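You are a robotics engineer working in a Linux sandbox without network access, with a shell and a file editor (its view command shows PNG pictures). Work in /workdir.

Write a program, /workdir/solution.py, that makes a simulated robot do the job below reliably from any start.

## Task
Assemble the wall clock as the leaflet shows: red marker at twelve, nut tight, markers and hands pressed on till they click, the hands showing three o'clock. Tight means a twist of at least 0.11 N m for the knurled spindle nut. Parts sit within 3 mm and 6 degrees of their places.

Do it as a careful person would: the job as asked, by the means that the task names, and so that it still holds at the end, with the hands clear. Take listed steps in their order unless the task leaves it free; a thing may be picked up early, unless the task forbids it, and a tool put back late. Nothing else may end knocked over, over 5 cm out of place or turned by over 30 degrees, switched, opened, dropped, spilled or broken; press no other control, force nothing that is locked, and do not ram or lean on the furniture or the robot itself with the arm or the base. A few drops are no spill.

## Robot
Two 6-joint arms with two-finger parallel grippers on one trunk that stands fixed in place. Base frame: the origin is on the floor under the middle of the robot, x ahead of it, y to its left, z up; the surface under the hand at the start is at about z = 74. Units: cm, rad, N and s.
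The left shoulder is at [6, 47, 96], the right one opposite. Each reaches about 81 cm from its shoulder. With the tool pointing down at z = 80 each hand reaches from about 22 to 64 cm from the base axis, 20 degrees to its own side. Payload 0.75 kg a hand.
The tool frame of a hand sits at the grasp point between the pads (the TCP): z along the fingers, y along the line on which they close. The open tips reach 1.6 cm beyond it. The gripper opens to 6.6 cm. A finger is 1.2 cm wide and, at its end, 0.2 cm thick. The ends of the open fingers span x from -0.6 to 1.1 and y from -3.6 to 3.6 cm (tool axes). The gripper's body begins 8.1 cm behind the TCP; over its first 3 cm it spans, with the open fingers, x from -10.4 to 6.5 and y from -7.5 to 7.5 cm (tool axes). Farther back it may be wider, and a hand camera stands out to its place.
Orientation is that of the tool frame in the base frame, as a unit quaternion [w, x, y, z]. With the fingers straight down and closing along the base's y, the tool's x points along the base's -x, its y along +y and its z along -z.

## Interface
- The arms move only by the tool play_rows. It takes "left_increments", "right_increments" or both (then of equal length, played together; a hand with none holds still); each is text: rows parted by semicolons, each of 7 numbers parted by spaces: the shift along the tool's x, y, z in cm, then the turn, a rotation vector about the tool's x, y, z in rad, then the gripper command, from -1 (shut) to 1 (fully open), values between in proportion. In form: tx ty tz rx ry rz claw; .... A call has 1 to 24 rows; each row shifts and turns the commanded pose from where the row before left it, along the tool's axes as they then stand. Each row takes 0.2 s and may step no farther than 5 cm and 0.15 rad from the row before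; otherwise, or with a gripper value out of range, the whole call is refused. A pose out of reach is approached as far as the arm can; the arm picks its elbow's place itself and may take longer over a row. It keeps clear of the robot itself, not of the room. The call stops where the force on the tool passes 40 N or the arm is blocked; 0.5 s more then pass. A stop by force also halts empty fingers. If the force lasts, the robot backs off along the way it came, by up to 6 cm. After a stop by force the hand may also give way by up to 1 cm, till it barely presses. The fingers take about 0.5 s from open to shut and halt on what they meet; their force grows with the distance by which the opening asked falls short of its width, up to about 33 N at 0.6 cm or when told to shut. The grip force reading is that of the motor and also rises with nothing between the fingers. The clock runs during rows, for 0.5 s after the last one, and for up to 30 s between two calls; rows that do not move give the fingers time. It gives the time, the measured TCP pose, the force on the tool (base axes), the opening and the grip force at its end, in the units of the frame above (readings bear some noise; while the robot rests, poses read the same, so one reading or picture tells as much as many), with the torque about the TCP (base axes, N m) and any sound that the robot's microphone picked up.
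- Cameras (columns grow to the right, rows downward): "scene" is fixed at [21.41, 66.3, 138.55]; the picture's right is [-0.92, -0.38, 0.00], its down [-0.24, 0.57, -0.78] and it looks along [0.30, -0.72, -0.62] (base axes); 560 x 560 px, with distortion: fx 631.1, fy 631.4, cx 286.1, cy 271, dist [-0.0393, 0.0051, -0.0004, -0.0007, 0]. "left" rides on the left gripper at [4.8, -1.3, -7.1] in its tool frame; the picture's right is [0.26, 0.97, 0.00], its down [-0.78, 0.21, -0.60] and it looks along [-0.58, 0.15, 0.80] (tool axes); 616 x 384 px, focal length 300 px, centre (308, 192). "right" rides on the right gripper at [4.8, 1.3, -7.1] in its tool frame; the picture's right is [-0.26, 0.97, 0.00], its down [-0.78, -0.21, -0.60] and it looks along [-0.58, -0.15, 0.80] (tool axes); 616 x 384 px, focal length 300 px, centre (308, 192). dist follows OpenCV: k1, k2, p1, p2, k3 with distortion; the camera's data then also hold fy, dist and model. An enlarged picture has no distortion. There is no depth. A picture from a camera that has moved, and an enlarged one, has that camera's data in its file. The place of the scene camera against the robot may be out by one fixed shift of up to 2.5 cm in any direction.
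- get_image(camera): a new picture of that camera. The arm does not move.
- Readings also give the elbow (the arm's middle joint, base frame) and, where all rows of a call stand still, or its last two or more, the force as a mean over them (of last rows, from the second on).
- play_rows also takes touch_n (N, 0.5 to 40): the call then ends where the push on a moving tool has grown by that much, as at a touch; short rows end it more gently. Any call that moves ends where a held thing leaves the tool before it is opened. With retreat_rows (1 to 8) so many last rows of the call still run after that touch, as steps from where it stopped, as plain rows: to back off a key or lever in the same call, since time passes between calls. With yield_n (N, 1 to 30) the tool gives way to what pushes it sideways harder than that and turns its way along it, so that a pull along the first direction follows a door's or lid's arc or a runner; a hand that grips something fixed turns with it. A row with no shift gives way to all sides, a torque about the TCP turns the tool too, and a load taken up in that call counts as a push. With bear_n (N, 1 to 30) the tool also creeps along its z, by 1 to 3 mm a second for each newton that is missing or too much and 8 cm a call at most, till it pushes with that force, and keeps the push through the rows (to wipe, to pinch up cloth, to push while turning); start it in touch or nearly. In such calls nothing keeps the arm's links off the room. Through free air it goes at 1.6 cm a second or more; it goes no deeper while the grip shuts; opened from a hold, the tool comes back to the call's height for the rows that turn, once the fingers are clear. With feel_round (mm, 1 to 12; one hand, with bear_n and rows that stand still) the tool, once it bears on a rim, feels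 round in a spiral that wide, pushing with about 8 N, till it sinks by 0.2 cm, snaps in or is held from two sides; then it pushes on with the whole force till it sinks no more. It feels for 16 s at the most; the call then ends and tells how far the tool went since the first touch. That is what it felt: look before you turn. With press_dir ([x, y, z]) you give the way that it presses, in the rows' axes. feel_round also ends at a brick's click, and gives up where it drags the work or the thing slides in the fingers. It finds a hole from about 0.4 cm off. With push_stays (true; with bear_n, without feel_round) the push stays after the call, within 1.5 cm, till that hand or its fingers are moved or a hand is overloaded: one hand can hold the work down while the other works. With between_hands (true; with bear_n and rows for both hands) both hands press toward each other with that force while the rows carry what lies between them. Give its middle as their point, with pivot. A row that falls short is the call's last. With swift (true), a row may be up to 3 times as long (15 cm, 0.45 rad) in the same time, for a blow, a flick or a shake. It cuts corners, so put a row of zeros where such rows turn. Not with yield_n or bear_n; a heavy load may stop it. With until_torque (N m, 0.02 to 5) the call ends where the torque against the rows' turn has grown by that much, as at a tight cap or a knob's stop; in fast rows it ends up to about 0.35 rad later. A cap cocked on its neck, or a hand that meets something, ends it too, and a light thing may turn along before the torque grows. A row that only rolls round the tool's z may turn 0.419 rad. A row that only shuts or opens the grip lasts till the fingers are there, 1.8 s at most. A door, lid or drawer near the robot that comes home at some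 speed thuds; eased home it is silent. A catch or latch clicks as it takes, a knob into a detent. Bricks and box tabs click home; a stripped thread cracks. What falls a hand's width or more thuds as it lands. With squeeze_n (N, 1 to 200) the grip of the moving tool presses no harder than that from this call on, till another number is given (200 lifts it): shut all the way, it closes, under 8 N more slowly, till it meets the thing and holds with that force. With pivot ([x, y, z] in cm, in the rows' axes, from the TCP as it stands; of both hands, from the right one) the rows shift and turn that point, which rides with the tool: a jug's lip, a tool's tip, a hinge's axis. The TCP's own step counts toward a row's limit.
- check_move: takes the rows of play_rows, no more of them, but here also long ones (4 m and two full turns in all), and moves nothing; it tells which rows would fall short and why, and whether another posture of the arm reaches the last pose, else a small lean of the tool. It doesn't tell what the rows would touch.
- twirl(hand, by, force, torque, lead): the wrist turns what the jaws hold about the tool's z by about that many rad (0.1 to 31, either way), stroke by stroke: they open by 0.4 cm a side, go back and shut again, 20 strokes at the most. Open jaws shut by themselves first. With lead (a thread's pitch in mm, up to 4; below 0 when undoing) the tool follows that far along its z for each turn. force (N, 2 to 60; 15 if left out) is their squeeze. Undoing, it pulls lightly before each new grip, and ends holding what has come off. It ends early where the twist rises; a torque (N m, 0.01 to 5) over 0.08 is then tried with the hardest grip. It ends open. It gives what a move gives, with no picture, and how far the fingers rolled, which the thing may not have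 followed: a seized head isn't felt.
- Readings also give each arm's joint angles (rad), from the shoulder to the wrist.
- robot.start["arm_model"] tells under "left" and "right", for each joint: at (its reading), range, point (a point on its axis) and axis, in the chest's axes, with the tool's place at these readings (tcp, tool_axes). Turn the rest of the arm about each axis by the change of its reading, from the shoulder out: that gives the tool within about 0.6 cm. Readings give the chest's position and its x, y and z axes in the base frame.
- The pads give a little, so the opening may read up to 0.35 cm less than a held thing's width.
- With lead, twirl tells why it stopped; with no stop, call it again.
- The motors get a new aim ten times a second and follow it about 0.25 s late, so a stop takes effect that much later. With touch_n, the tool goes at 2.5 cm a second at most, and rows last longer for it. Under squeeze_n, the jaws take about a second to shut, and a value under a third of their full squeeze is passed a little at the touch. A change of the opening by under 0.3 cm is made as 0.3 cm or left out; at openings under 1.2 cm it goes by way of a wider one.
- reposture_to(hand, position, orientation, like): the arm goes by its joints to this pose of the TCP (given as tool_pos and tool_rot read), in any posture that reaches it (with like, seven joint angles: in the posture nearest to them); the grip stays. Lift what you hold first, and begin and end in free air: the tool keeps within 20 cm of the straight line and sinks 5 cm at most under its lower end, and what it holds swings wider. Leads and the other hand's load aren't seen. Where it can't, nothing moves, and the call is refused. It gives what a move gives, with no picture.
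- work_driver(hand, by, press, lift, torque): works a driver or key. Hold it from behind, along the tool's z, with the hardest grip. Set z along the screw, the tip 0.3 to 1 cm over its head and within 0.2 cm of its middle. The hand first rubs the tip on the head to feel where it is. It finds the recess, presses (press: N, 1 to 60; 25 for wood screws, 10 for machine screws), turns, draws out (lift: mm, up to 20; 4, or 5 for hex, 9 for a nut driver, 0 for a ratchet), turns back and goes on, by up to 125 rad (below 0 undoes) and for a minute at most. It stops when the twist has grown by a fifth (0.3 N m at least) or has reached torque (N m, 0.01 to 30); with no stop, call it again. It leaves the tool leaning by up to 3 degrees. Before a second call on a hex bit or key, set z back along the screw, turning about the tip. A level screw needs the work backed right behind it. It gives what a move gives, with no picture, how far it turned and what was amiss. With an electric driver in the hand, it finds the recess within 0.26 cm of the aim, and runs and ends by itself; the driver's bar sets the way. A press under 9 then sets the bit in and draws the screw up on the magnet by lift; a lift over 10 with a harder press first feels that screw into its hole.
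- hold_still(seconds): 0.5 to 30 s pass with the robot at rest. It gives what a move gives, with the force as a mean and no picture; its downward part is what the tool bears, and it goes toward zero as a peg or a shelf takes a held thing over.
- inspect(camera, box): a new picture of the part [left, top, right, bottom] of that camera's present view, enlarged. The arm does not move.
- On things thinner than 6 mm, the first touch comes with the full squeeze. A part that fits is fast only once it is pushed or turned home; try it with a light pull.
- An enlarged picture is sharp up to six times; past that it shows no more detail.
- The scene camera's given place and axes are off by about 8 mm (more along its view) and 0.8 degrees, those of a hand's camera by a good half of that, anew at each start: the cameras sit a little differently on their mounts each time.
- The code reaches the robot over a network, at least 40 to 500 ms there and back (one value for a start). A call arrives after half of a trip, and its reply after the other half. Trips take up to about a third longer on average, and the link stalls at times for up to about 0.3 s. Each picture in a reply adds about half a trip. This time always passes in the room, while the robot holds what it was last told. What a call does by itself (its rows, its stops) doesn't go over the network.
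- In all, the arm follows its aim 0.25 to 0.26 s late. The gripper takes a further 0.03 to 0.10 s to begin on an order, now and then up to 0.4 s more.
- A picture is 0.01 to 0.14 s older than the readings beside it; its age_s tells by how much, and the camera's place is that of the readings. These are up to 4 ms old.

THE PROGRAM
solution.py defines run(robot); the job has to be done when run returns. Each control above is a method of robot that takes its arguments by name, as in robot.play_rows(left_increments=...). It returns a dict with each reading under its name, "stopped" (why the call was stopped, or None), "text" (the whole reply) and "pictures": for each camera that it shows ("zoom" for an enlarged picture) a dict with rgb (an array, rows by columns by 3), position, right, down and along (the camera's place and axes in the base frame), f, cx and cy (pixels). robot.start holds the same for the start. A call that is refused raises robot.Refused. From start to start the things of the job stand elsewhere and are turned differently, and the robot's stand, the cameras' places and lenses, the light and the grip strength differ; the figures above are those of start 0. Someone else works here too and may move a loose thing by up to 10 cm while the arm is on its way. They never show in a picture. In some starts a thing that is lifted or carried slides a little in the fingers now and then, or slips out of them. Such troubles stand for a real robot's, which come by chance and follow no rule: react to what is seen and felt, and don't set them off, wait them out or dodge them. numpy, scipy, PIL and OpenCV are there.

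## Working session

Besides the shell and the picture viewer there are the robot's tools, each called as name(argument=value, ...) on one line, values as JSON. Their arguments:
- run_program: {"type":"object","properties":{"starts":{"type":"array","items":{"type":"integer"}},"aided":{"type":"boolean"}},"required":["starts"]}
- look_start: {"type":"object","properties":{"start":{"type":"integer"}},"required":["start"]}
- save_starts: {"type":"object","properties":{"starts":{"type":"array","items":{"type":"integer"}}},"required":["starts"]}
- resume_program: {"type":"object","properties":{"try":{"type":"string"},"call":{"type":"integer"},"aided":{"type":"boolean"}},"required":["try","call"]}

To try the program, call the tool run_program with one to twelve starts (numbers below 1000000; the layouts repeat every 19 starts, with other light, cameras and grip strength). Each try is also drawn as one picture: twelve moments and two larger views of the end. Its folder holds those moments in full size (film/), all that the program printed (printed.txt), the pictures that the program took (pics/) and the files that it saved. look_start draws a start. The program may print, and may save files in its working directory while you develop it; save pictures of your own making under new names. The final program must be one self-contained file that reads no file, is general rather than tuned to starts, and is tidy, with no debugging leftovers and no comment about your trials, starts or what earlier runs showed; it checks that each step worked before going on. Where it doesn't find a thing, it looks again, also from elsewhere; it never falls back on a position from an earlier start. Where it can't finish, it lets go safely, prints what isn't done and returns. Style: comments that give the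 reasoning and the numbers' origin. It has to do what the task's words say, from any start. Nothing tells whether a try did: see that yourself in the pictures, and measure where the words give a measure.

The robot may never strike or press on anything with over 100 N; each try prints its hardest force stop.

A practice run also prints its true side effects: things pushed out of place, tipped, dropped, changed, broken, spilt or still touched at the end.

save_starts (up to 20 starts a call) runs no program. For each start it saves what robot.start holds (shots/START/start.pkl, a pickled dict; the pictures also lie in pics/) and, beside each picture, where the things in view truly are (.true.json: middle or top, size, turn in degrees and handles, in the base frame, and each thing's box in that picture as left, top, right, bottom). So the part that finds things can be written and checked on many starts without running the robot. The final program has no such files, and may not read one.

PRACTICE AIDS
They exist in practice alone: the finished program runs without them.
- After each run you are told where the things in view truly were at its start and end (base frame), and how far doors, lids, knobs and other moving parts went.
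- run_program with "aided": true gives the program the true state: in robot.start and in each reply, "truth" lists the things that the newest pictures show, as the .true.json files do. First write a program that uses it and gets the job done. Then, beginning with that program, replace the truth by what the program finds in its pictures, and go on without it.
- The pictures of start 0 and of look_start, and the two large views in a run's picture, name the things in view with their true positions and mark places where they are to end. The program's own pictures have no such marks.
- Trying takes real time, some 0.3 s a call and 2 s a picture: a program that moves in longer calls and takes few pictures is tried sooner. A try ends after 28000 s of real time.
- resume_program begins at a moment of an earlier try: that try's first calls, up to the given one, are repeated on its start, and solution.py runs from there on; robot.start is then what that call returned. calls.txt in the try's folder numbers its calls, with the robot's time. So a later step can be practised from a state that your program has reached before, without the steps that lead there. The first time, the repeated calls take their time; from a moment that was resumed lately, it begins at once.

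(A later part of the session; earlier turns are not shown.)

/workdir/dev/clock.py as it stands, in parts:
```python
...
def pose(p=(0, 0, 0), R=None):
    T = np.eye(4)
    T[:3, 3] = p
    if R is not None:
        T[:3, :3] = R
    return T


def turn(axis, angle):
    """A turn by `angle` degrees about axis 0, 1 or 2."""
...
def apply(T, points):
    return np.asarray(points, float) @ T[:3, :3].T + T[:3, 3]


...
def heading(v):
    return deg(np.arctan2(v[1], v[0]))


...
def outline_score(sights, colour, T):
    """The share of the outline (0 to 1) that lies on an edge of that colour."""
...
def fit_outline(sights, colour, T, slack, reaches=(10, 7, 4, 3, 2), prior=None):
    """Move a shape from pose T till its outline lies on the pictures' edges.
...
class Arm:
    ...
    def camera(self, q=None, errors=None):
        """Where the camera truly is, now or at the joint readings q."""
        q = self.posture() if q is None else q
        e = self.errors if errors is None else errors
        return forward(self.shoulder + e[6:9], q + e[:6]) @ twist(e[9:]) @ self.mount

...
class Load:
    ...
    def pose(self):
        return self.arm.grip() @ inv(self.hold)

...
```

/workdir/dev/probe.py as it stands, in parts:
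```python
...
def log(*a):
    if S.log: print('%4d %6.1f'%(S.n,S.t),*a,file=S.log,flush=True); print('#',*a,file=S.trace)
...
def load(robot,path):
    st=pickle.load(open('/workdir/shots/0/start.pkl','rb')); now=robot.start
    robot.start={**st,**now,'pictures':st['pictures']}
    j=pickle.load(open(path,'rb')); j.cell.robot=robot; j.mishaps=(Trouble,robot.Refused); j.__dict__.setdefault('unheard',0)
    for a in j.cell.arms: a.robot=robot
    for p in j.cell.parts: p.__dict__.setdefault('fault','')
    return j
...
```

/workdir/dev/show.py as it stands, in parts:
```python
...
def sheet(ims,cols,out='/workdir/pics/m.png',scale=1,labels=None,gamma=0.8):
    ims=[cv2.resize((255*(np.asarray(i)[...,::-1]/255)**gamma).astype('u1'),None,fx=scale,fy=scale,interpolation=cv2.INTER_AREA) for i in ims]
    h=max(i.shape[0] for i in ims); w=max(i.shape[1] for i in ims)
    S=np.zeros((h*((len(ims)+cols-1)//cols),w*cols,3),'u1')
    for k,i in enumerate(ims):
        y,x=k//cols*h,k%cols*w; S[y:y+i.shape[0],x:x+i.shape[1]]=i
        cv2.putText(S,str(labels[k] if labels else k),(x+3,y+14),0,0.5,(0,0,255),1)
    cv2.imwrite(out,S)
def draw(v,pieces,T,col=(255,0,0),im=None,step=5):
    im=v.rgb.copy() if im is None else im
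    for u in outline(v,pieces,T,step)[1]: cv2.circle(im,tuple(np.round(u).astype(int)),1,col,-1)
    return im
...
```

```bash
cd /workdir; cat > /tmp/hz.py <<'P'
import sys; sys.path.insert(0,'/workdir/dev')
from show import *
R=[]
for d in sorted(glob.glob('/workdir/runs/04[3-9]_*/')):
    if not os.path.exists(d+'pics.pkl'): continue
    P=pickle.load(open(d+'pics.pkl','rb')); L=open(d+'log.txt').read().split('\n')
    for i,(n,tag,v,pieces,T) in enumerate(P):
        if tag!='see' or len(pieces)!=3: continue
        hour=np.ptp(pieces[1][:,0])<4.5; col='black' if hour else 'teal'
        out=[]
        for tilt in (0.5,3):
            T2=fit_outline([(v,pieces)],col,T,[0.5,0.5,0.5,tilt,tilt,20],(4,3,2,2))
            out.append((T2[2,3]-T[2,3])*10)
        dz=np.nan; rot=''
        if i+1<len(P) and P[i+1][1]=='hand':
            l=[x for x in L if x.split()[:1]==[str(P[i+1][0])] and 'inhand' in x]
            if l:
                a=re.findall(r'\[(.*?)\]',l[0]); delta=np.array(a[0].split(),float); dz=delta@P[i+1][4][:3,2]; rot=a[1]
        print(d[14:-1],n,col[0],'free dz %5.1f %5.1f  inhand dz %5.1f'%(*out,dz),'score %.2f'%outline_score([(v,pieces)],col,T),rot)
        R.append((*out,dz,hour)); v.maps={}
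R=np.array(R); R=R[~np.isnan(R[:,2])]
for h in (1,0):
    r=R[R[:,3]==h]; print(h,len(r),'sd inhand %.2f mean %.2f'%(r[:,2].std(),r[:,2].mean()),[ 'resid sd %.2f mean %.2f corr %.2f'%((r[:,2]-r[:,k]).std(),(r[:,2]-r[:,k]).mean(),np.corrcoef(r[:,2],r[:,k])[0,1]) for k in (0,1)])
P
timeout 550 python3 /tmp/hz.py | cut -c1-130
```

```text
043_start12 942 t free dz  -0.0  -0.0  inhand dz   0.7 score 0.01  6.9 -3.4  6.7
043_start12 976 t free dz   0.1  -0.7  inhand dz   1.6 score 0.99 -0.6  1.7 -0.4
043_start16 854 t free dz   0.0   0.0  inhand dz   nan score 0.01 
043_start16 885 t free dz   0.0   0.0  inhand dz  -0.5 score 0.02  1.1  1.2 -3. 
043_start16 909 t free dz  -0.1  -0.1  inhand dz   1.5 score 0.03 -0.8 -3.1 -0.7
043_start16 943 t free dz  -1.4  -1.5  inhand dz  -0.1 score 0.99 -1.2  1.9  0.4
043_start17 890 t free dz  -0.0  -0.0  inhand dz   1.6 score 0.00 -0.5 -2.7  0.5
043_start17 923 t free dz   1.6   0.7  inhand dz   1.3 score 1.00 -2.4  1.9 -0.7
043_start18 871 t free dz  -0.0  -0.0  inhand dz   0.3 score 0.00  3.1 -1.4  1. 
043_start18 903 t free dz   0.3  -0.3  inhand dz   2.5 score 1.00 -3.8  1.3  1.6
043_start4 927 t free dz  -0.0  -0.0  inhand dz   0.5 score 0.02 3.6 2.4 2.2
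043_start4 946 t free dz   0.0   0.0  inhand dz   4.8 score 0.05 -2.  -1.7  0.4
043_start4 983 t free dz   2.9   2.9  inhand dz   3.2 score 0.90  2.7 -0.2  0.6
043_start6 935 t free dz  -0.0  -0.0  inhand dz   1.5 score 0.00 -1.  -1.8  0.3
043_start6 976 t free dz  -0.0  -0.0  inhand dz   2.7 score 0.00 -1.2 -1.7 -0.3
043_start6 1053 t free dz  -0.4   0.2  inhand dz   1.4 score 1.00 -0.7 -0.3  0.9
044_start1 897 t free dz  -0.0  -0.0  inhand dz   1.7 score 0.02  4.3 -2.8  1. 
044_start1 939 t free dz   1.1   1.1  inhand dz   1.9 score 1.00 -1.9  0.6 -0.1
044_start1 1025 t free dz   1.1   1.2  inhand dz   1.1 score 0.98 -2.7 -0.   1.1
044_start14 964 t free dz  -0.0  -0.0  inhand dz   0.0 score 0.00  2.6 -1.4  0.4
044_start14 997 t free dz   0.3  -0.2  inhand dz   0.5 score 1.00 -0.4  1.5  0.7
044_start15 978 t free dz   0.0   0.0  inhand dz   0.5 score 0.03 -1.  -0.1  0.7
044_start15 998 t free dz   0.1   0.1  inhand dz   1.5 score 0.04 -3.4 -0.2  1.4
044_start15 1034 t free dz  -0.3  -0.3  inhand dz  -1.3 score 1.00  3.1 -2.3  0.7
044_start3 810 t free dz  -0.0  -0.0  inhand dz   0.0 score 0.01  2.5 -1.6  1.3
044_start3 844 t free dz  -0.3  -0.4  inhand dz  -0.1 score 0.99 -0.1 -1.2  0.3
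044_start7 839 t free dz  -0.1  -0.1  inhand dz   0.9 score 0.02 -3.3  0.9 -0.7
044_start7 873 t free dz   0.2   0.1  inhand dz   0.8 score 1.00 -9.6 -0.5 -6.3
044_start7 896 t free dz   0.7   0.5  inhand dz   1.0 score 1.00 -0.7  1.9 -1. 
044_start9 1001 t free dz  -0.0  -0.0  inhand dz   0.2 score 0.00  -6.3  -4.2 -11. 
044_start9 1077 t free dz  -2.0  -2.3  inhand dz  -1.9 score 0.89 -0.7  3.3 -0.4
045_start21 907 t free dz  -0.0  -0.0  inhand dz   0.2 score 0.01  3.2 -1.8  1.4
045_start21 970 t free dz   0.3  -0.4  inhand dz   2.4 score 1.00 -5.2  0.9  1.7
045_start24 914 t free dz  -0.0  -0.0  inhand dz   0.0 score 0.00  3.6 -1.2  1.3
045_start24 945 t free dz  -0.2  -1.0  inhand dz   1.9 score 0.98 -1.2  2.2  0.2
045_start26 930 t free dz   0.0   0.1  inhand dz   1.4 score 0.03  0.3 -5.1 -1.2
045_start26 974 t free dz   0.6   0.5  inhand dz   0.6 score 1.00 -4.6  0.2  0.1
045_start26 992 t free dz   0.6   0.5  inhand dz   0.6 score 0.99 -2.   2.  -0.8
045_start28 819 t free dz  -0.0  -0.0  inhand dz   nan score 0.01 
045_start28 849 t free dz   0.0   0.0  inhand dz   0.1 score 0.00 -0.5 -0.7 -0.3
045_start28 883 t free dz  -1.5  -1.5  inhand dz  -0.1 score 0.98  1.5  0.9 -0.9
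045_start32 765 t free dz   0.1   0.1  inhand dz   1.0 score 0.01 -1.3 -0.4  0.1
045_start32 826 t free dz   0.1  -0.6  inhand dz   0.4 score 0.99 -0.5  2.3  0.1
045_start35 875 t free dz  -0.0  -0.0  inhand dz   0.1 score 0.01 -0.2  0.4 -5.3
046_start35 886 t free dz   0.0  -0.0  inhand dz   0.8 score 0.00  1.3 -0.6 -0.4
046_start35 928 t free dz  -1.7  -1.6  inhand dz  -0.4 score 0.99 -2.2  1.8  0.2
048_start57 1039 t free dz  -0.0  -0.0  inhand dz   0.7 score 0.00  0.2 -2.5 -0.1
048_start57 1077 t free dz  -0.4  -0.9  inhand dz   1.5 score 0.95 -1.7  2.1  0.7
048_start60 1010 t free dz  -0.0  -0.0  inhand dz   0.6 score 0.01 -2.3 -2.4 -4.5
048_start60 1050 t free dz  -1.0  -1.3  inhand dz  -0.5 score 0.95  0.2 -0.2  0.1
048_start61 894 t free dz   0.0   0.0  inhand dz   2.1 score 0.01 -18.8  -7.1 -26.1
048_start61 921 t free dz   0.0   0.0  inhand dz   4.8 score 0.03  -1.3 -10.6   0.2
048_start61 966 t free dz   2.2   2.6  inhand dz   3.1 score 0.98  3.1 -0.1  0.6
048_start64 918 t free dz   0.0   0.0  inhand dz   0.5 score 0.03  1.5 -0.5 -0.3
048_start64 955 t free dz   0.4   0.4  inhand dz   1.4 score 1.00 -9.7 -0.5 -7.4
048_start64 976 t free dz   0.9   0.9  inhand dz   1.0 score 0.99 -0.8  4.9 -1.9
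048_start68 947 t free dz  -0.0  -0.0  inhand dz   0.3 score 0.01  1.6 -3.6  0.4
048_start68 989 t free dz   0.1  -0.5  inhand dz   1.8 score 1.00 -1.3  0.3  0.5
048_start73 900 t free dz   0.0   0.0  inhand dz   nan score 0.01 
048_start73 940 t free dz  -0.1  -0.1  inhand dz   0.4 score 0.02  0.9  0.3 -0.5
048_start73 981 t free dz  -1.9  -1.8  inhand dz  -0.7 score 0.99 -1.4  0.4  0.9
048_start75 887 t free dz  -0.0  -0.0  inhand dz   0.2 score 0.01  0.7 -3.7  0.5
048_start75 929 t free dz   0.3  -0.4  inhand dz   1.5 score 1.00 -2.3  0.1  0.9
049_start66 799 t free dz   0.0   0.0  inhand dz  -0.2 score 0.00 -0.3 -2.2 -0.1
049_start66 844 t free dz  -1.5  -1.4  inhand dz  -0.5 score 0.98  4.7  1.3 -2.5
049_start72 869 t free dz  -0.0  -0.0  inhand dz   0.8 score 0.04 -1.2 -1.1  1.1
049_start72 892 t free dz   0.0   0.0  inhand dz   0.6 score 0.02 -0.3 -0.  -0.5
049_start72 931 t free dz  -0.6  -0.4  inhand dz  -1.4 score 0.99  2.5 -1.9  0. 
049_start79 811 t free dz  -0.0  -0.0  inhand dz  -0.8 score 0.01  1.2 -3.2  0.4
049_start79 851 t free dz  -0.3  -0.2  inhand dz   0.7 score 1.00 -1.9  0.1  1.1
049_start80 1011 t free dz  -0.0   0.0  inhand dz   2.8 score 0.00 20.6 -1.5 18.7
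049_start80 1035 t free dz   0.0   0.0  inhand dz   2.8 score 0.00 -3.1 -1.7  0.2
049_start80 1083 t free dz   0.0   0.0  inhand dz   3.3 score 0.00  -6.8  -7.5 -13.2
049_start80 1127 t free dz   2.2   2.4  inhand dz   3.1 score 0.98 5.6 0.7 4.4
049_start82 906 t free dz  -0.0  -0.0  inhand dz   0.9 score 0.01 -3.5  0.6 -0.9
049_start82 952 t free dz   0.2   0.2  inhand dz   0.5 score 1.00 -1.1  1.3  1.9
049_start83 905 t free dz  -0.0  -0.0  inhand dz   1.2 score 0.00  1.7  0.5 -0.5
049_start83 944 t free dz   0.6   0.3  inhand dz   0.6 score 1.00 -4.   1.1 -0.3
049_start83 966 t free dz   1.1   1.0  inhand dz   1.1 score 0.99 -2.1  0.3 -0.6
049_start92 939 t free dz  -0.0  -0.0  inhand dz   nan score 0.00 
049_start92 965 t free dz  -0.0  -0.0  inhand dz  -0.8 score 0.00 -0.9 -1.3 -0.3
049_start92 1014 t free dz  -1.9  -1.9  inhand dz  -3.1 score 0.88  1.8  1.9 -1.9
1 0 sd inhand nan mean nan ['resid sd nan mean nan corr nan', 'resid sd nan mean nan corr nan']
0 78 sd inhand 1.32 mean 0.89 ['resid sd 1.09 mean 0.86 corr 0.57', 'resid sd 1.14 mean 0.94 corr 0.52']
numpy/_core/_methods.py:222: RuntimeWarning: Degrees of freedom <= 0 for slice
  ret = _var(a, axis=axis, dtype=dtype, out=out, ddof=ddof,
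numpy/_core/_methods.py:180: RuntimeWarning: invalid value encountered in divide
  arrmean = um.true_divide(arrmean, div, out=arrmean,
numpy/_core/_methods.py:214: RuntimeWarning: invalid value encountered in scalar divide
  ret = ret.dtype.type(ret / rcount)
/tmp/hz.py:23: RuntimeWarning: Mean of empty slice.
  r=R[R[:,3]==h]; print(h,len(r),'sd inhand %.2f mean %.2f'%(r[:,2].std(),r[:,2].mean()),[ 'resid sd %.2f mean %.2f corr %.2f'%((r[:,2]-r[:,k]).std(),(r[:,2]-r[:,k]).mean(),np.corrcoef(r[:,2],r[:,k])[0,1]) for k in (0,1)])
numpy/_core/_methods.py:144: RuntimeWarning: invalid value encountered in scalar divide
  ret = ret.dtype.type(ret / rcount)
numpy/lib/_function_base_impl.py:571: RuntimeWarning: Mean of empty slice.
  avg = a.mean(axis, **keepdims_kw)
numpy/_core/_methods.py:136: RuntimeWarning: invalid value encountered in divide
  ret = um.true_divide(
numpy/lib/_function_base_impl.py:3057: RuntimeWarning: Degrees of freedom <= 0 for slice
  c = cov(x, y, rowvar, dtype=dtype)
numpy/lib/_function_base_impl.py:2914: RuntimeWarning: divide by zero encountered in divide
  c *= np.true_divide(1, fact)
numpy/lib/_function_base_impl.py:2914: RuntimeWarning: invalid value encountered in multiply
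  c *= np.true_divide(1, fact)
```

```bash
cd /workdir; sed -i 's/<4.5/<6/' /tmp/hz.py; timeout 550 python3 /tmp/hz.py 2>&1 | grep -v ' t free' | cut -c1-130
```

```text
043_start12 942 b free dz   1.9   1.9  inhand dz   0.7 score 1.00  6.9 -3.4  6.7
043_start16 854 b free dz   0.9  -0.8  inhand dz   nan score 1.00 
043_start16 885 b free dz  -1.0   0.1  inhand dz  -0.5 score 0.97  1.1  1.2 -3. 
043_start16 909 b free dz   1.2   0.9  inhand dz   1.5 score 0.98 -0.8 -3.1 -0.7
043_start17 890 b free dz   2.8   2.8  inhand dz   1.6 score 0.96 -0.5 -2.7  0.5
043_start18 871 b free dz   2.0   1.9  inhand dz   0.3 score 1.00  3.1 -1.4  1. 
043_start4 927 b free dz   0.1   0.1  inhand dz   0.5 score 1.00 3.6 2.4 2.2
043_start4 946 b free dz   4.5   4.0  inhand dz   4.8 score 0.92 -2.  -1.7  0.4
043_start6 935 b free dz   1.9   1.5  inhand dz   1.5 score 0.96 -1.  -1.8  0.3
043_start6 976 b free dz   0.7   1.1  inhand dz   2.7 score 0.88 -1.2 -1.7 -0.3
044_start1 897 b free dz   3.6   3.6  inhand dz   1.7 score 0.94  4.3 -2.8  1. 
044_start14 964 b free dz   2.4   0.8  inhand dz   0.0 score 1.00  2.6 -1.4  0.4
044_start15 978 b free dz   0.3   0.3  inhand dz   0.5 score 0.96 -1.  -0.1  0.7
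044_start15 998 b free dz  -1.2  -0.7  inhand dz   1.5 score 0.97 -3.4 -0.2  1.4
044_start3 810 b free dz   1.4  -0.0  inhand dz   0.0 score 1.00  2.5 -1.6  1.3
044_start7 839 b free dz   0.1   0.5  inhand dz   0.9 score 0.99 -3.3  0.9 -0.7
044_start9 1001 b free dz   1.2  -0.5  inhand dz   0.2 score 1.00  -6.3  -4.2 -11. 
045_start21 907 b free dz   1.8   1.7  inhand dz   0.2 score 0.99  3.2 -1.8  1.4
045_start24 914 b free dz   1.3   1.2  inhand dz   0.0 score 1.00  3.6 -1.2  1.3
045_start26 930 b free dz   0.2   1.4  inhand dz   1.4 score 0.92  0.3 -5.1 -1.2
045_start28 819 b free dz   1.5   0.2  inhand dz   nan score 1.00 
045_start28 849 b free dz   1.7  -0.5  inhand dz   0.1 score 1.00 -0.5 -0.7 -0.3
045_start32 765 b free dz   1.7   1.7  inhand dz   1.0 score 0.99 -1.3 -0.4  0.1
045_start35 875 b free dz   1.6  -0.1  inhand dz   0.1 score 1.00 -0.2  0.4 -5.3
046_start35 886 b free dz   1.2   0.7  inhand dz   0.8 score 0.98  1.3 -0.6 -0.4
048_start57 1039 b free dz   1.5   0.4  inhand dz   0.7 score 1.00  0.2 -2.5 -0.1
048_start60 1010 b free dz   1.3  -0.2  inhand dz   0.6 score 1.00 -2.3 -2.4 -4.5
048_start61 894 b free dz   2.1   2.2  inhand dz   2.1 score 0.96 -18.8  -7.1 -26.1
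048_start61 921 b free dz   1.5   1.8  inhand dz   4.8 score 0.92  -1.3 -10.6   0.2
048_start64 918 b free dz   0.0  -0.0  inhand dz   0.5 score 0.99  1.5 -0.5 -0.3
048_start68 947 b free dz   1.7   1.0  inhand dz   0.3 score 1.00  1.6 -3.6  0.4
048_start73 900 b free dz   0.8  -0.8  inhand dz   nan score 1.00 
048_start73 940 b free dz  -1.3  -1.4  inhand dz   0.4 score 0.94  0.9  0.3 -0.5
048_start75 887 b free dz   1.9   1.9  inhand dz   0.2 score 1.00  0.7 -3.7  0.5
049_start66 799 b free dz   0.5   0.0  inhand dz  -0.2 score 1.00 -0.3 -2.2 -0.1
049_start72 869 b free dz   0.3   0.5  inhand dz   0.8 score 0.98 -1.2 -1.1  1.1
049_start72 892 b free dz  -1.1  -0.5  inhand dz   0.6 score 0.92 -0.3 -0.  -0.5
049_start79 811 b free dz   1.2   0.7  inhand dz  -0.8 score 1.00  1.2 -3.2  0.4
049_start80 1011 b free dz   2.1   2.0  inhand dz   2.8 score 0.85 20.6 -1.5 18.7
049_start80 1035 b free dz   2.8   2.7  inhand dz   2.8 score 0.89 -3.1 -1.7  0.2
049_start80 1083 b free dz   2.2   2.0  inhand dz   3.3 score 0.93  -6.8  -7.5 -13.2
049_start82 906 b free dz   0.4   0.7  inhand dz   0.9 score 1.00 -3.5  0.6 -0.9
049_start83 905 b free dz   0.1   1.3  inhand dz   1.2 score 0.95  1.7  0.5 -0.5
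049_start92 939 b free dz   0.8  -0.9  inhand dz   nan score 1.00 
049_start92 965 b free dz   0.3  -1.4  inhand dz  -0.8 score 1.00 -0.9 -1.3 -0.3
1 41 sd inhand 1.26 mean 1.01 ['resid sd 1.32 mean -0.18 corr 0.44', 'resid sd 1.06 mean 0.09 corr 0.63']
0 37 sd inhand 1.38 mean 0.75 ['resid sd 0.84 mean 0.68 corr 0.79', 'resid sd 1.00 mean 0.86 corr 0.71']
```

```bash
cd /workdir; cat /tmp/p.py; python3 /tmp/p.py 049_start80:1011,1021,1035,1051,1061,1066,1070,1073,1093,1097,1114,1124
```

```text
import sys; sys.path.insert(0,'/workdir/dev')
from show import *
ims=[];lab=[]
for arg in sys.argv[1:]:
    run,ns=arg.split(':'); P=pickle.load(open(f'/workdir/runs/{run}/pics.pkl','rb'))
    for n in map(int,ns.split(',')):
        k,tag,v,pieces,T=min(P,key=lambda p:abs(p[0]-n)); ims.append(draw(v,pieces,T)); lab.append(f'{run} {k} {tag}')
sheet(ims,3,scale=0.7,labels=lab)
```

View /workdir/pics/m.png

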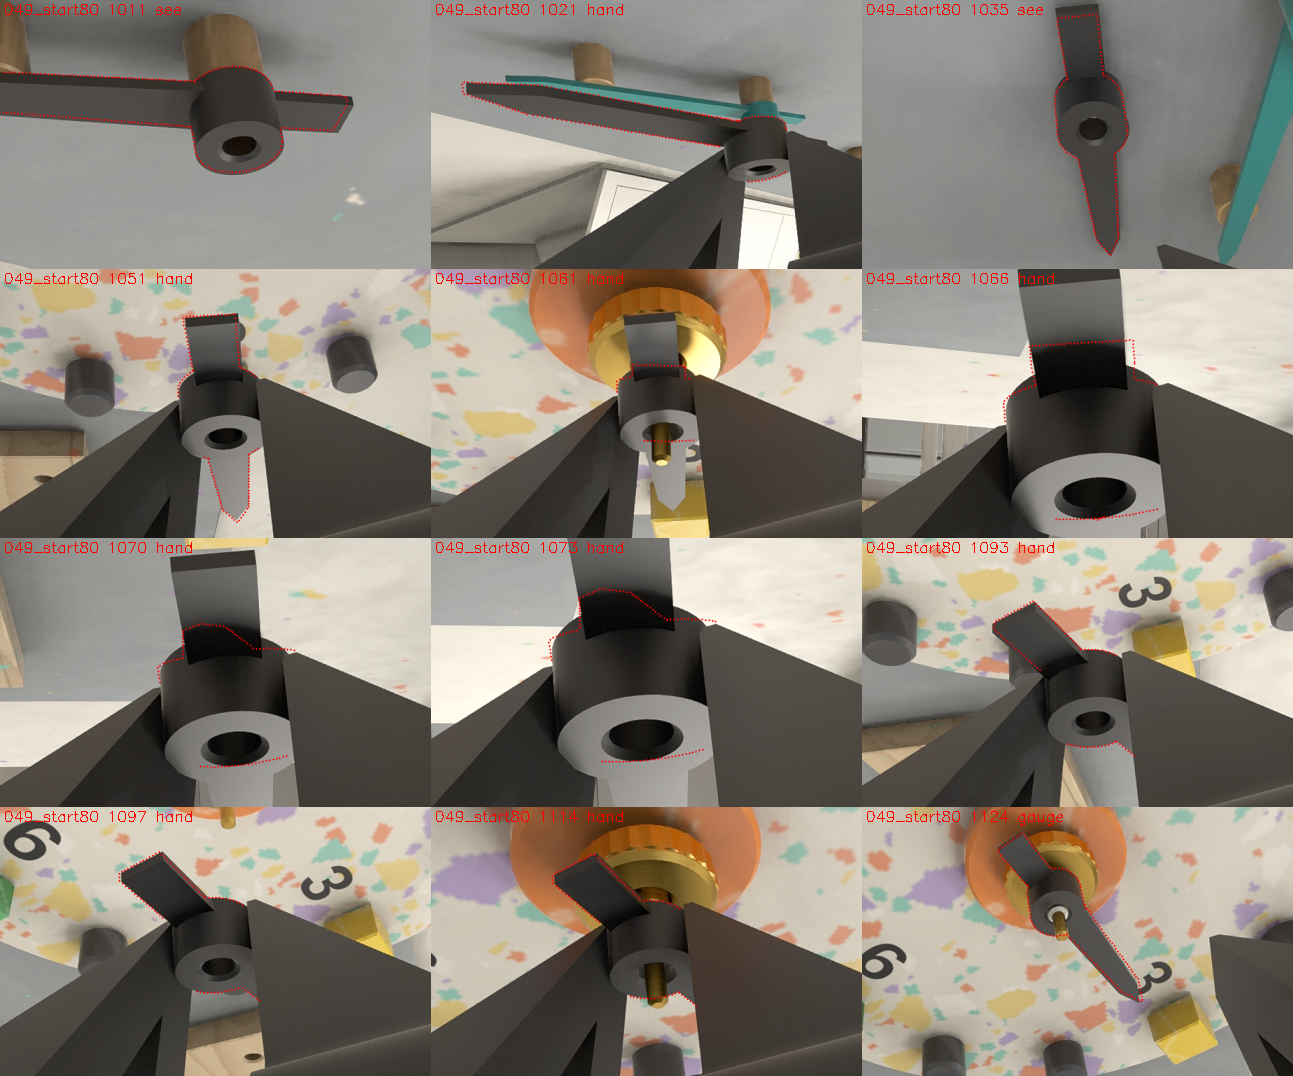

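```bash
cd /workdir; cat > /tmp/ih.py <<'P'
import glob,re,numpy as np,os
low=[];allsc={}
for d in sorted(glob.glob('/workdir/runs/04[1-9]_*/')):
    if not os.path.exists(d+'log.txt'): continue
    part=''
    for l in open(d+'log.txt'):
        if ' move ' in l: part=' '.join(l.split(' move ')[1].split()[:2])
        if 'inhand' in l:
            a=re.findall(r'\[(.*?)\]',l); r=np.array(a[1].split(),float); s=float(l.split(']')[2].split()[0])
            allsc.setdefault(part.split()[1],[]).append(s)
            if np.linalg.norm(r)>12 or s<0.75: print(d[14:-1],l.split()[0],part,l.split('inhand')[1].strip())
for k,v in allsc.items(): print(k,len(v),np.percentile(v,[0,2,5,25,50]).round(2))
P
python3 /tmp/ih.py
```

```text
041_start0 991 black hour True [ 0.1 -0.1 -0.1] [-1.4 21.6 -2.9] 0.94 w 1.27
041_start0 1070 teal minute True [ 0.5  0.2 -0.2] [ 2.   0.4 -1. ] 0.73 w 1.29
041_start11 773 black round True [-1.9  1.3  0.1] [ 0.8 35.8  0.2] 0.64 w 1.47
041_start11 775 black round True [ 0.4  0.1 -0.6] [ 0.2 -0.2  0.1] 0.64 w 1.47
041_start11 1091 teal minute True [ 0.3  0.1 -0.6] [-0.3  0.4  0.1] 0.74 w 1.29
041_start5 968 brass nut True [0.2 0.2 0.2] [-0.1  0.2  0.3] 0.73 w 2.23
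041_start8 866 black hour True [1.8 0.1 0.7] [-6.9  8.  -6.5] 0.78 w 1.25
043_start16 972 teal minute True [ 0.4  0.1 -0.6] [ 0.2  0.7 -0.4] 0.70 w 1.28
043_start16 989 teal minute True [ 0.1  0.2 -0.2] [-0.4  0.1 -0.2] 0.67 w 1.28
043_start17 326 blue square True [-1.2 -1.2 -2.4] [ -0.2 -95.5  -0.6] 0.75 w 2.32
043_start17 392 black round True [ 1.2 -0.1 -1.4] [-0.5  1.7  0.4] 0.74 w 1.46
043_start18 624 black round True [-0.4 -0.3 -2.4] [ 0.4 36.9 -2.7] 1.00 w 2.39
043_start4 640 black round True [ 1.7 -0.2 -1.2] [ 1.3 -2.3 -1. ] 0.67 w 1.46
043_start4 706 black round True [-0.5  0.1  0.3] [-0.3  2.5  0.4] 0.71 w 1.46
043_start6 964 black hour True [ 1.1 -0.2 -0.3] [ -6.7  16.1 -10.6] 0.88 w 1.28
044_start14 667 black round True [-1.6  0.9  2.6] [  0.  -58.7   1.4] 0.60 w 2.31
044_start14 690 black round True [ 3.5 -0.6 -4.3] [ 1.8 41.8 -2.6] 0.66 w 2.3
044_start14 778 black round True [0.8 0.  1.5] [0.  0.8 0. ] 0.73 w 1.46
044_start14 856 brass nut True [ 0.4  0.2 -0.4] [ 0.1  0.7 -0.1] 0.66 w 2.28
044_start3 674 brass nut True [-1.  -0.2 -1.1] [ 1.1  0.9 -1.2] 0.71 w 2.23
044_start7 715 brass nut True [-1.7  0.5  2. ] [-0.5 -0.2  0.7] 0.68 w 2.27
044_start9 793 brass nut True [0.4 0.5 1.8] [-1.  -3.   1.2] 0.70 w 2.27
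044_start9 1010 black hour True [ 0.1  0.4 -0.3] [ -6.3  -4.2 -11. ] 0.99 w 1.26
045_start19 812 brass nut True [-0.6 -0.1  2.1] [-0.2  2.3  0.2] 0.65 w 2.22
045_start21 757 brass nut True [-1.4  0.1  5.2] [-0.4  2.5  0.5] 0.71 w 2.18
045_start26 630 black round True [ 4.6 -0.   4.2] [  0.2 -33.6  -0.1] 0.62 w 1.43
045_start26 633 black round True [-0.5  0.3 -0. ] [ 1.4 29.3 -0.6] 0.91 w 1.43
045_start26 762 brass nut False [0. 0. 0.] [0. 0. 0.] 0.45 w 2.21
045_start26 765 brass nut False [0. 0. 0.] [0. 0. 0.] 0.46 w 2.21
045_start26 768 brass nut False [0. 0. 0.] [0. 0. 0.] 0.45 w 2.21
045_start26 771 brass nut False [0. 0. 0.] [0. 0. 0.] 0.45 w 2.21
045_start26 773 brass nut True [-1.6 -0.1  0.7] [ 0.   8.  -0.2] 0.58 w 2.21
045_start26 796 brass nut False [0. 0. 0.] [0. 0. 0.] 0.54 w 2.24
045_start26 799 brass nut True [ 0.1  0.1 -0.3] [-0.   0.2  0. ] 0.56 w 2.24
045_start26 962 black hour True [ 0.2  0.  -0.5] [-0.2  0.6  0.5] 0.69 w 1.26
045_start32 533 black round True [ 1.  -0.  -0.4] [-0.1  1.8  0.1] 0.71 w 1.46
045_start35 349 yellow square True [-0.3 -0.7  4.3] [  0.1 -93.5   1.2] 0.60 w 2.32
045_start35 351 yellow square True [-0.  -0.1  0.1] [-0.3  0.8  0.2] 0.61 w 2.32
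045_start35 682 black round True [ 0.5  0.2 -0.6] [ 0.1  0.3 -0.1] 0.72 w 1.46
048_start61 904 black hour True [-0.5  0.  -2.2] [-18.8  -7.1 -26.1] 1.00 w 1.3
048_start64 674 black round True [ 6.7 -0.7 -1.4] [  -0.1 -100.4   -0.2] 0.69 w 1.46
048_start64 676 black round True [ 0.6 -0.1 -1. ] [ 0.  -0.1  0.1] 0.67 w 1.46
048_start64 966 teal minute True [ 0.2  0.  -1.7] [-9.7 -0.5 -7.4] 0.99 w 1.3
048_start68 811 brass nut True [-1.8  0.2  0.2] [-0.   1.9  0.2] 0.74 w 2.23
048_start75 760 brass nut True [0.2 0.  1.3] [-0.  -3.5  0. ] 0.73 w 2.24
049_start72 683 brass nut True [-1.1  0.2 -2.2] [ 0.5  6.1 -0.4] 0.66 w 2.27
049_start72 686 brass nut True [ 0.2  0.  -0.2] [-0.1  0.5  0.1] 0.67 w 2.27
049_start79 683 brass nut True [-1.4  0.2 -0.5] [-0.7  1.5  0.8] 0.71 w 2.27
049_start80 721 black round True [-0.1  0.1 -0.1] [-0.7 -0.9  1.2] 0.74 w 1.46
049_start80 1021 black hour True [-0.6  0.2 -3.3] [20.6 -1.5 18.7] 0.97 w 1.3
049_start80 1061 black hour True [ 0.6  0.4 -1.8] [-6.9 24.5  6.6] 0.68 w 1.28
049_start80 1066 black hour True [0.1 0.3 0.1] [ 3.4 -3.3 -4.8] 0.60 w 1.28
049_start80 1070 black hour True [ 0.6  0.5 -0.1] [-0.5 23.4  2.4] 0.61 w 1.28
049_start80 1073 black hour True [ 0.3  0.1 -0.5] [-0.2 -0.1  0.4] 0.56 w 1.28
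049_start80 1093 black hour True [-1.6 -0.3 -2.9] [ -6.8  -7.5 -13.2] 0.84 w 1.28
049_start82 708 black round True [ 0.7 -0.1 -0.8] [-0.3 -0.2  0.4] 0.72 w 1.45
049_start83 653 black round True [ 0.6 -0.4 -1.1] [ 0.9  1.7 -0.7] 0.64 w 2.34
049_start83 701 black round True [ 1.9  0.4 -2.2] [-0.  52.4 -0. ] 0.87 w 1.46
049_start92 390 yellow square True [ 1.  -0.5  0.9] [ -3.7 -14.7   5.2] 0.85 w 2.34
049_start92 749 black round True [ 1.1  0.2 -1.1] [-0.1  0.9  0. ] 0.68 w 1.45
square 306 [0.6  0.82 0.85 0.96 0.99]
round 525 [0.6  0.71 0.78 0.97 1.  ]
rosette 42 [0.91 0.93 0.93 0.98 0.99]
nut 58 [0.45 0.45 0.46 0.71 0.9 ]
hour 118 [0.56 0.63 0.76 0.88 0.94]
minute 107 [0.67 0.73 0.77 0.86 0.91]
```

```bash
cd /workdir; cat > /tmp/ih2.py <<'P'
import sys; sys.path.insert(0,'/workdir/dev')
from show import *
cases='041_start11:773 043_start17:326 044_start14:667 044_start14:690 045_start26:630 045_start35:349 048_start64:674 049_start80:1061 049_start83:701'.split()
ims=[];lab=[]
for c in cases:
    run,n=c.split(':'); P=pickle.load(open(f'/workdir/runs/{run}/pics.pkl','rb')); L=open(f'/workdir/runs/{run}/log.txt').read().split('\n')
    k,tag,v,pieces,T=[p for p in P if p[0]==int(n) and p[1]=='hand'][0]
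    i=[i for i,x in enumerate(L) if x.split()[:1]==[n] and 'inhand' in x][0]; col=[x for x in L[:i] if ' move ' in x][-1].split()[3]
    a=re.findall(r'\[(.*?)\]',L[i]); delta=np.array(a[0].split(),float)/10; r=rad(np.array(a[1].split(),float))
    m=UP*np.ptp(pieces[0][:,2])/2; R=Rotation.from_rotvec(r).as_matrix().T@T[:3,:3]; To=pose(apply(T,m)-delta-R@m,R)
    spot=np.array([0,0,-0.3]); frame=pose(spot)@turn(1,heading((spot-v.camera[:3,3])[[2,0]]))
    v2=copy.copy(v); v2.camera=inv(frame)@v.camera; v2.maps={}; ps=[apply(inv(frame)@To,p) for p in pieces]; yaw=5 if len(pieces)==3 else 1
    F=fit_outline([(v2,ps)],col,np.eye(4),[0.2,0.05,0.02,yaw,2,yaw],(30,20,10,6,4,3,2)); s0=outline_score([(v2,ps)],col,F)
    s1=outline_score([(v,pieces)],col,T); print(c,'identity %.2f chosen %.2f'%(s0,s1),a[1])
    ims.append(draw(v2,ps,F,(0,255,0),draw(v,pieces,T))); lab.append(c+' %.2f %.2f'%(s0,s1))
sheet(ims,3,scale=0.7,labels=lab)
P
python3 /tmp/ih2.py
```

```text
041_start11:773 identity 0.44 chosen 0.64  0.8 35.8  0.2
043_start17:326 identity 0.50 chosen 0.83  -0.2 -95.5  -0.6
044_start14:667 identity 0.57 chosen 0.60   0.  -58.7   1.4
044_start14:690 identity 0.44 chosen 0.66  1.8 41.8 -2.6
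045_start26:630 identity 0.38 chosen 0.62   0.2 -33.6  -0.1
045_start35:349 identity 0.36 chosen 0.70   0.1 -93.5   1.2
048_start64:674 identity 0.20 chosen 0.69   -0.1 -100.4   -0.2
049_start80:1061 identity 0.55 chosen 0.68 -6.9 24.5  6.6
049_start83:701 identity 0.77 chosen 0.87 -0.  52.4 -0. 
```

View /workdir/pics/m.png

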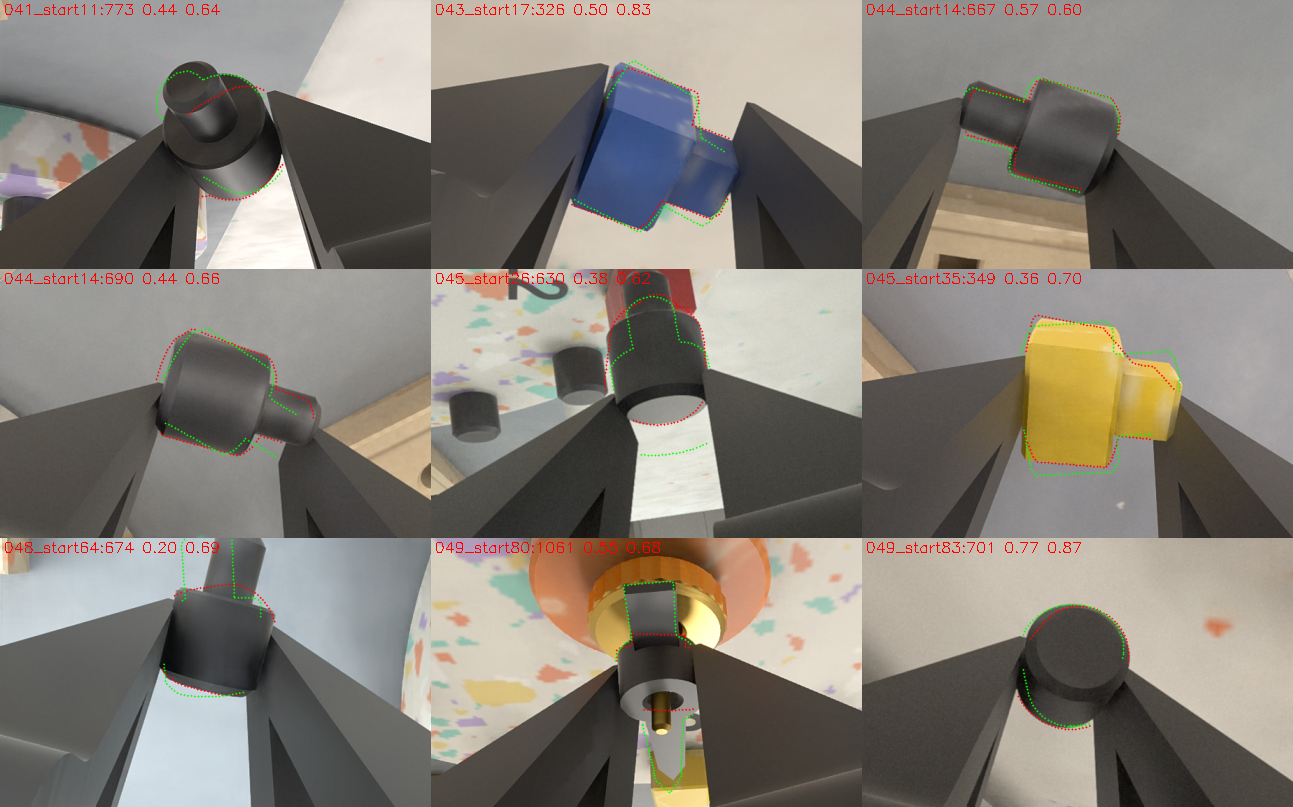

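```bash
cd /workdir; cat dev/src/65_survey.py; cat dev/src/45_room.py; cat dev/src/10_geometry.py
```

```text
# --------------------------------------------------------------------------
# Finding the board and the parts
# --------------------------------------------------------------------------

class Survey:
    """One search for the parts whose place is not known; each round looks from new places."""

    # All of the table between the robot's platform and the leaflet.
    WHOLE = box(np.arange(21, 71, 3), np.arange(-54, 52, 3), [TABLE + BOARD])

    def __init__(self, cell):
        self.cell, self.eyes = cell, []

    def missing(self):
        return [part for part in self.cell.parts if part.pose is None]

    def search(self, near=None):
        """Look round the point `near`, if given, and then everywhere, till all are found."""
        for count, where in enumerate(("near", "near") * (near is not None) + ("table", "board", "table")):
            if not self.missing():
                break
            area = self.WHOLE
            if where == "near":
                # A thing may have been moved by 10 cm.
                area = area[norm((area - near)[:, :2], axis=1) < 13]
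            elif where == "board" and self.cell.board is not None:
                area = area[gaps(area, [slab(self.cell.board, *BOARD_HALF)])[0][0] < 0]
            views, close_ups = self.photograph(area)
            if self.find_board(views):
                self.name(close_ups, RESTING, SURE)
                if count:
                    # With more freedom, other things too fit fairly well.
                    self.name(close_ups, LEANING, 0.88)

    def tour(self, area):
        """Arms and poses that between them show all of the area from above."""
        options = []
        for arm in self.cell.arms:
            frame = View(self.cell.robot.start["pictures"][arm.side], arm.eye)
            frame.hidden = frame.cover(fingers(0, 6.7), np.eye(4), 25)
            frame.hidden[:15], frame.hidden[-15:], frame.hidden[:, :15], frame.hidden[:, -15:] = 1, 1, 1, 1
            aims = box([29, 44, 58], arm.sign * np.arange(-3, 46, 12), [self.cell.level])
            # Scattered, so that a second search doesn't just repeat the first.
            for aim in aims + self.cell.random.uniform(-2, 2, aims.shape) * [1, 1, 0]:
                for grip in self.cell.viewpoints(arm, aim, [32], [-28], 14):
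                    eye = (grip @ arm.eye)[:3, 3]
                    if all(norm(eye - other) > 7 for other in self.eyes):
                        # Seen more aslant than 37 degrees, a marker may hide behind a rack.
                        steep = norm((area - eye)[:, :2], axis=1) < 0.75 * (eye[2] - self.cell.level)
                        options.append((arm, grip, steep & frame.shows(frame.project(apply(inv(grip), area)))))
        unseen, tour = np.ones(len(area), bool), []
        while options:
            arm, grip, shown = max(options, key=lambda option: (option[2] & unseen).sum())
            if (shown & unseen).sum() < 0.012 * len(area):
                break
            unseen &= ~shown
            tour.append((arm, grip))
            self.eyes.append((grip @ arm.eye)[:3, 3])
        return sorted(tour, key=lambda stop: (stop[0].sign, stop[0].joints(stop[1])[5]))

    def photograph(self, area):
        """Views of the area, and close-ups of all in it that may be a missing part."""
        cell, views, close_ups = self.cell, [], []
        first_time = cell.board is None
        for arm, grip in self.tour(area):
            arm.open_to(0)
            try:
                cell.travel(arm, grip)
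            except Trouble:
                continue
            view = arm.look()
            views.append(view)
            # From this far, a sliver of the dial would give a poor pose.
            cell.follow_dial(view, 80)
            # Known things need no second look, nor does the dial while it is bare.
            known = np.array([cell.dial.pose[:3, 3]] + [part.middle() for part in cell.parts if part.pose is not None])
            known = view.on_plane(view.project(known), pose(UP * (cell.level + 1.2)))[:, :2]
            taken = []
            for colour, width in {part.colour: part.width for part in self.missing()[::-1]}.items():
                for point in spots(view, colour, width, cell.level + 1.2):
                    on_dial = norm(view.on_plane(view.project(point), cell.dial.pose)) < DIAL_RADIUS
                    seen = sum(c == colour and norm(p - point) < 1.2 for _, c, p in close_ups)
                    if (norm((area - point)[:, :2], axis=1).min() > 3 or seen > 1 or on_dial and first_time
                            or norm(known - point[:2], axis=1).min() < 0.9):
                        continue
                    if not any(norm(p - point) < 1.2 for _, p in taken):
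                        taken.append((arm.look(point + drum((3.4, 0))), point))
                    close_ups.append((min(taken, key=lambda t: norm(t[1] - point))[0], colour, point))
            view.maps.clear()
        return views, close_ups

    def find_board(self, views):
        """Place the board by its two wooden racks; if it has moved, so has all on it."""
        cell = self.cell
        racks = [box([-RACK_HALF[0], RACK_HALF[0]], [-RACK_HALF[1], RACK_HALF[1]], [0, RACK]) + [*place, 0]
                 for place in RACK_PLACES]
        sights, slack = [(view, racks) for view in views], [2, 2, 0.02, 0.01, 0.01, 5]
        guesses = [] if cell.board is None else [cell.board]
        plane = pose([45, 0, cell.level + RACK])
        like, valid = np.array([view.flat(plane, 50, 4, view.likeness("wood").clip(0, 1)) for view in views]).swapaxes(0, 1)
        wood = cv2.blur((like * valid).sum(0) / np.maximum(valid.sum(0), 1), (50, 50))
        wood[:, :100] = wood[:, 300:] = 0
        middles = []
        for _ in racks:
            v, u = np.unravel_index(wood.argmax(), wood.shape)
            middles.append(apply(plane, [u / 4 - 50, 50 - v / 4, -RACK]))
            cv2.circle(wood, (int(u), int(v)), 80, 0, -1)
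        right, left = sorted(middles, key=lambda middle: middle[1])
        guesses.append(pose(left) @ turn(2, heading(left - right) - 90) @ pose([*-np.array(RACK_PLACES[0]), 0]))
        for guess in guesses:
            T = fit_outline(sights, "wood", guess, slack, (20, 10, 6, 3, 2))
            if outline_score(sights, "wood", T) > 0.75:
                if cell.board is None or norm(apply(T, racks) - apply(cell.board, racks), axis=2).max() > 0.7:
                    cell.move_board(T)
                break
        return cell.board is not None

    def name(self, close_ups, slack, least):
        """Give each missing part the best-fitting sighting that no other part has."""
        fits = []
        for view, colour, point in close_ups:
            fits += [(*self.cell.recognise(part, view, point, slack), part.name)
                     for part in {part.kind: part for part in self.missing() if part.colour == colour}.values()]
            view.maps.clear()
        for score, T, name in sorted(fits, key=lambda fit: -fit[0]):
            others = [part.middle() for part in self.cell.parts if part.pose is not None]
            for part in [part for part in self.missing() if part.name == name][:1]:
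                if score > least and all(norm(part.middle(T) - other) > 1.3 for other in others):
                    part.pose = T
# --------------------------------------------------------------------------
# What is in the way
# --------------------------------------------------------------------------

def slab(T, half_x, half_y, radius=0.0):
    """An obstacle: all that lies under a rounded rectangle in the plane z = 0 of T."""
    return np.r_[inv(T)[:3].ravel(), half_x, half_y, radius]


def bounds(points):
    """The level slab that holds these points: round or square, whichever is smaller."""
    flat, top = np.float32(points[:, :2]), points[:, 2].max()
    middle, radius = cv2.minEnclosingCircle(flat)
    (x, y), (length, width), yaw = cv2.minAreaRect(flat)
    if np.pi * radius ** 2 < length * width:
        return slab(pose([*middle, top]), 0, 0, radius)
    return slab(pose([x, y, top]) @ turn(2, yaw), length / 2, width / 2)


def gaps(points, slabs):
    """For each slab and point, how far the point is beside it and over it."""
    slabs = np.array(slabs)
    frames = slabs[:, :12].reshape(-1, 3, 4)
    x, y, over = (frames[:, :, :3] @ np.atleast_2d(points).T + frames[:, :, 3:]).swapaxes(0, 1)
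    u, v = np.abs(x) - slabs[:, 12:13], np.abs(y) - slabs[:, 13:14]
    return signed_distance(u, v) - slabs[:, 14:], over


def signed_distance(u, v):
    """How far a point lies outside the corner u, v < 0; below 0 inside it."""
    return np.sqrt(np.maximum(u, 0) ** 2 + np.maximum(v, 0) ** 2) + np.minimum(np.maximum(u, v), 0)


def clearance(points, slabs):
    """The least distance from the points to the slabs; below 0 inside one."""
    return signed_distance(*gaps(points, slabs)).min()


def ground(point, slabs, margin=0.0):
    """The height of the highest slab, grown by `margin`, at a point's x and y."""
    beside, over = gaps(point, slabs)
    return point[2] - over[beside < margin].min()
"""Assemble the wall clock as its leaflet shows.

The arms' readings are off by degrees, and the parts fit within millimetres.
So the program first calibrates both arms against the dial, and then finds the
parts by fitting their outlines to the hand cameras' pictures. Each part is
seen again before it is taken, measured in the fingers, steered into its place
and checked: by its click, by the twist it takes, or in a picture. After a
mishap the part is set down or searched for, and the step is tried again.
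"""

import re
from collections import Counter
from contextlib import suppress
from itertools import islice

import cv2
import numpy as np
from scipy.optimize import least_squares
from scipy.spatial.transform import Rotation

UP = np.array([0.0, 0.0, 1.0])
rad, deg, norm = np.radians, np.degrees, np.linalg.norm


class Trouble(Exception):
    """A step did not work; the caller looks again and has another go."""


# --------------------------------------------------------------------------
# Poses: 4 x 4 matrices, in cm
# --------------------------------------------------------------------------

def pose(p=(0, 0, 0), R=None):
    T = np.eye(4)
    T[:3, 3] = p
    if R is not None:
        T[:3, :3] = R
    return T


def turn(axis, angle):
    """A turn by `angle` degrees about axis 0, 1 or 2."""
    c, s = np.cos(rad(angle)), np.sin(rad(angle))
    i, j = (axis + 1) % 3, (axis + 2) % 3
    T = np.eye(4)
    T[i, i], T[i, j], T[j, i], T[j, j] = c, -s, s, c
    return T


def twist(x):
    """The pose with shift x[:3] and rotation vector x[3:]."""
    return pose(x[:3], Rotation.from_rotvec(x[3:]).as_matrix())


def untwist(T):
    return np.r_[T[:3, 3], Rotation.from_matrix(T[:3, :3]).as_rotvec()]


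def inv(T):
    return pose(-T[:3, :3].T @ T[:3, 3], T[:3, :3].T)


def apply(T, points):
    return np.asarray(points, float) @ T[:3, :3].T + T[:3, 3]


def shifted(T, by):
    return pose(by) @ T


def raised(T, by):
    return shifted(T, UP * by)


def heading(v):
    return deg(np.arctan2(v[1], v[0]))


def wrap(angle, period=360):
    return (angle + period / 2) % period - period / 2


def angle_between(a, b):
    return deg(np.arccos(np.clip(a @ b / norm(a) / norm(b), -1, 1)))


def pointing(yaw, tilt=0.0, lean=0.0):
    """Fingers down, the camera on the side away from heading `yaw`.

    With tilt > 0 the fingers point ahead along that heading, which brings the
    camera low; with tilt < 0 the block opposite the camera comes low. `lean`
    tips the closing line out of the level.
    """
    return turn(2, yaw) @ turn(0, lean) @ turn(1, 180 - tilt)


def box(x, y, z):
    return np.array([[a, b, c] for a in x for b in y for c in z], float)


def drum(*rings):
    """Points of a convex turned piece, from (radius, z) rings."""
    a = np.linspace(0, 2 * np.pi, 40, endpoint=False)
    return np.vstack([np.c_[r * np.cos(a), r * np.sin(a), z + 0 * a] for r, z in rings])
```

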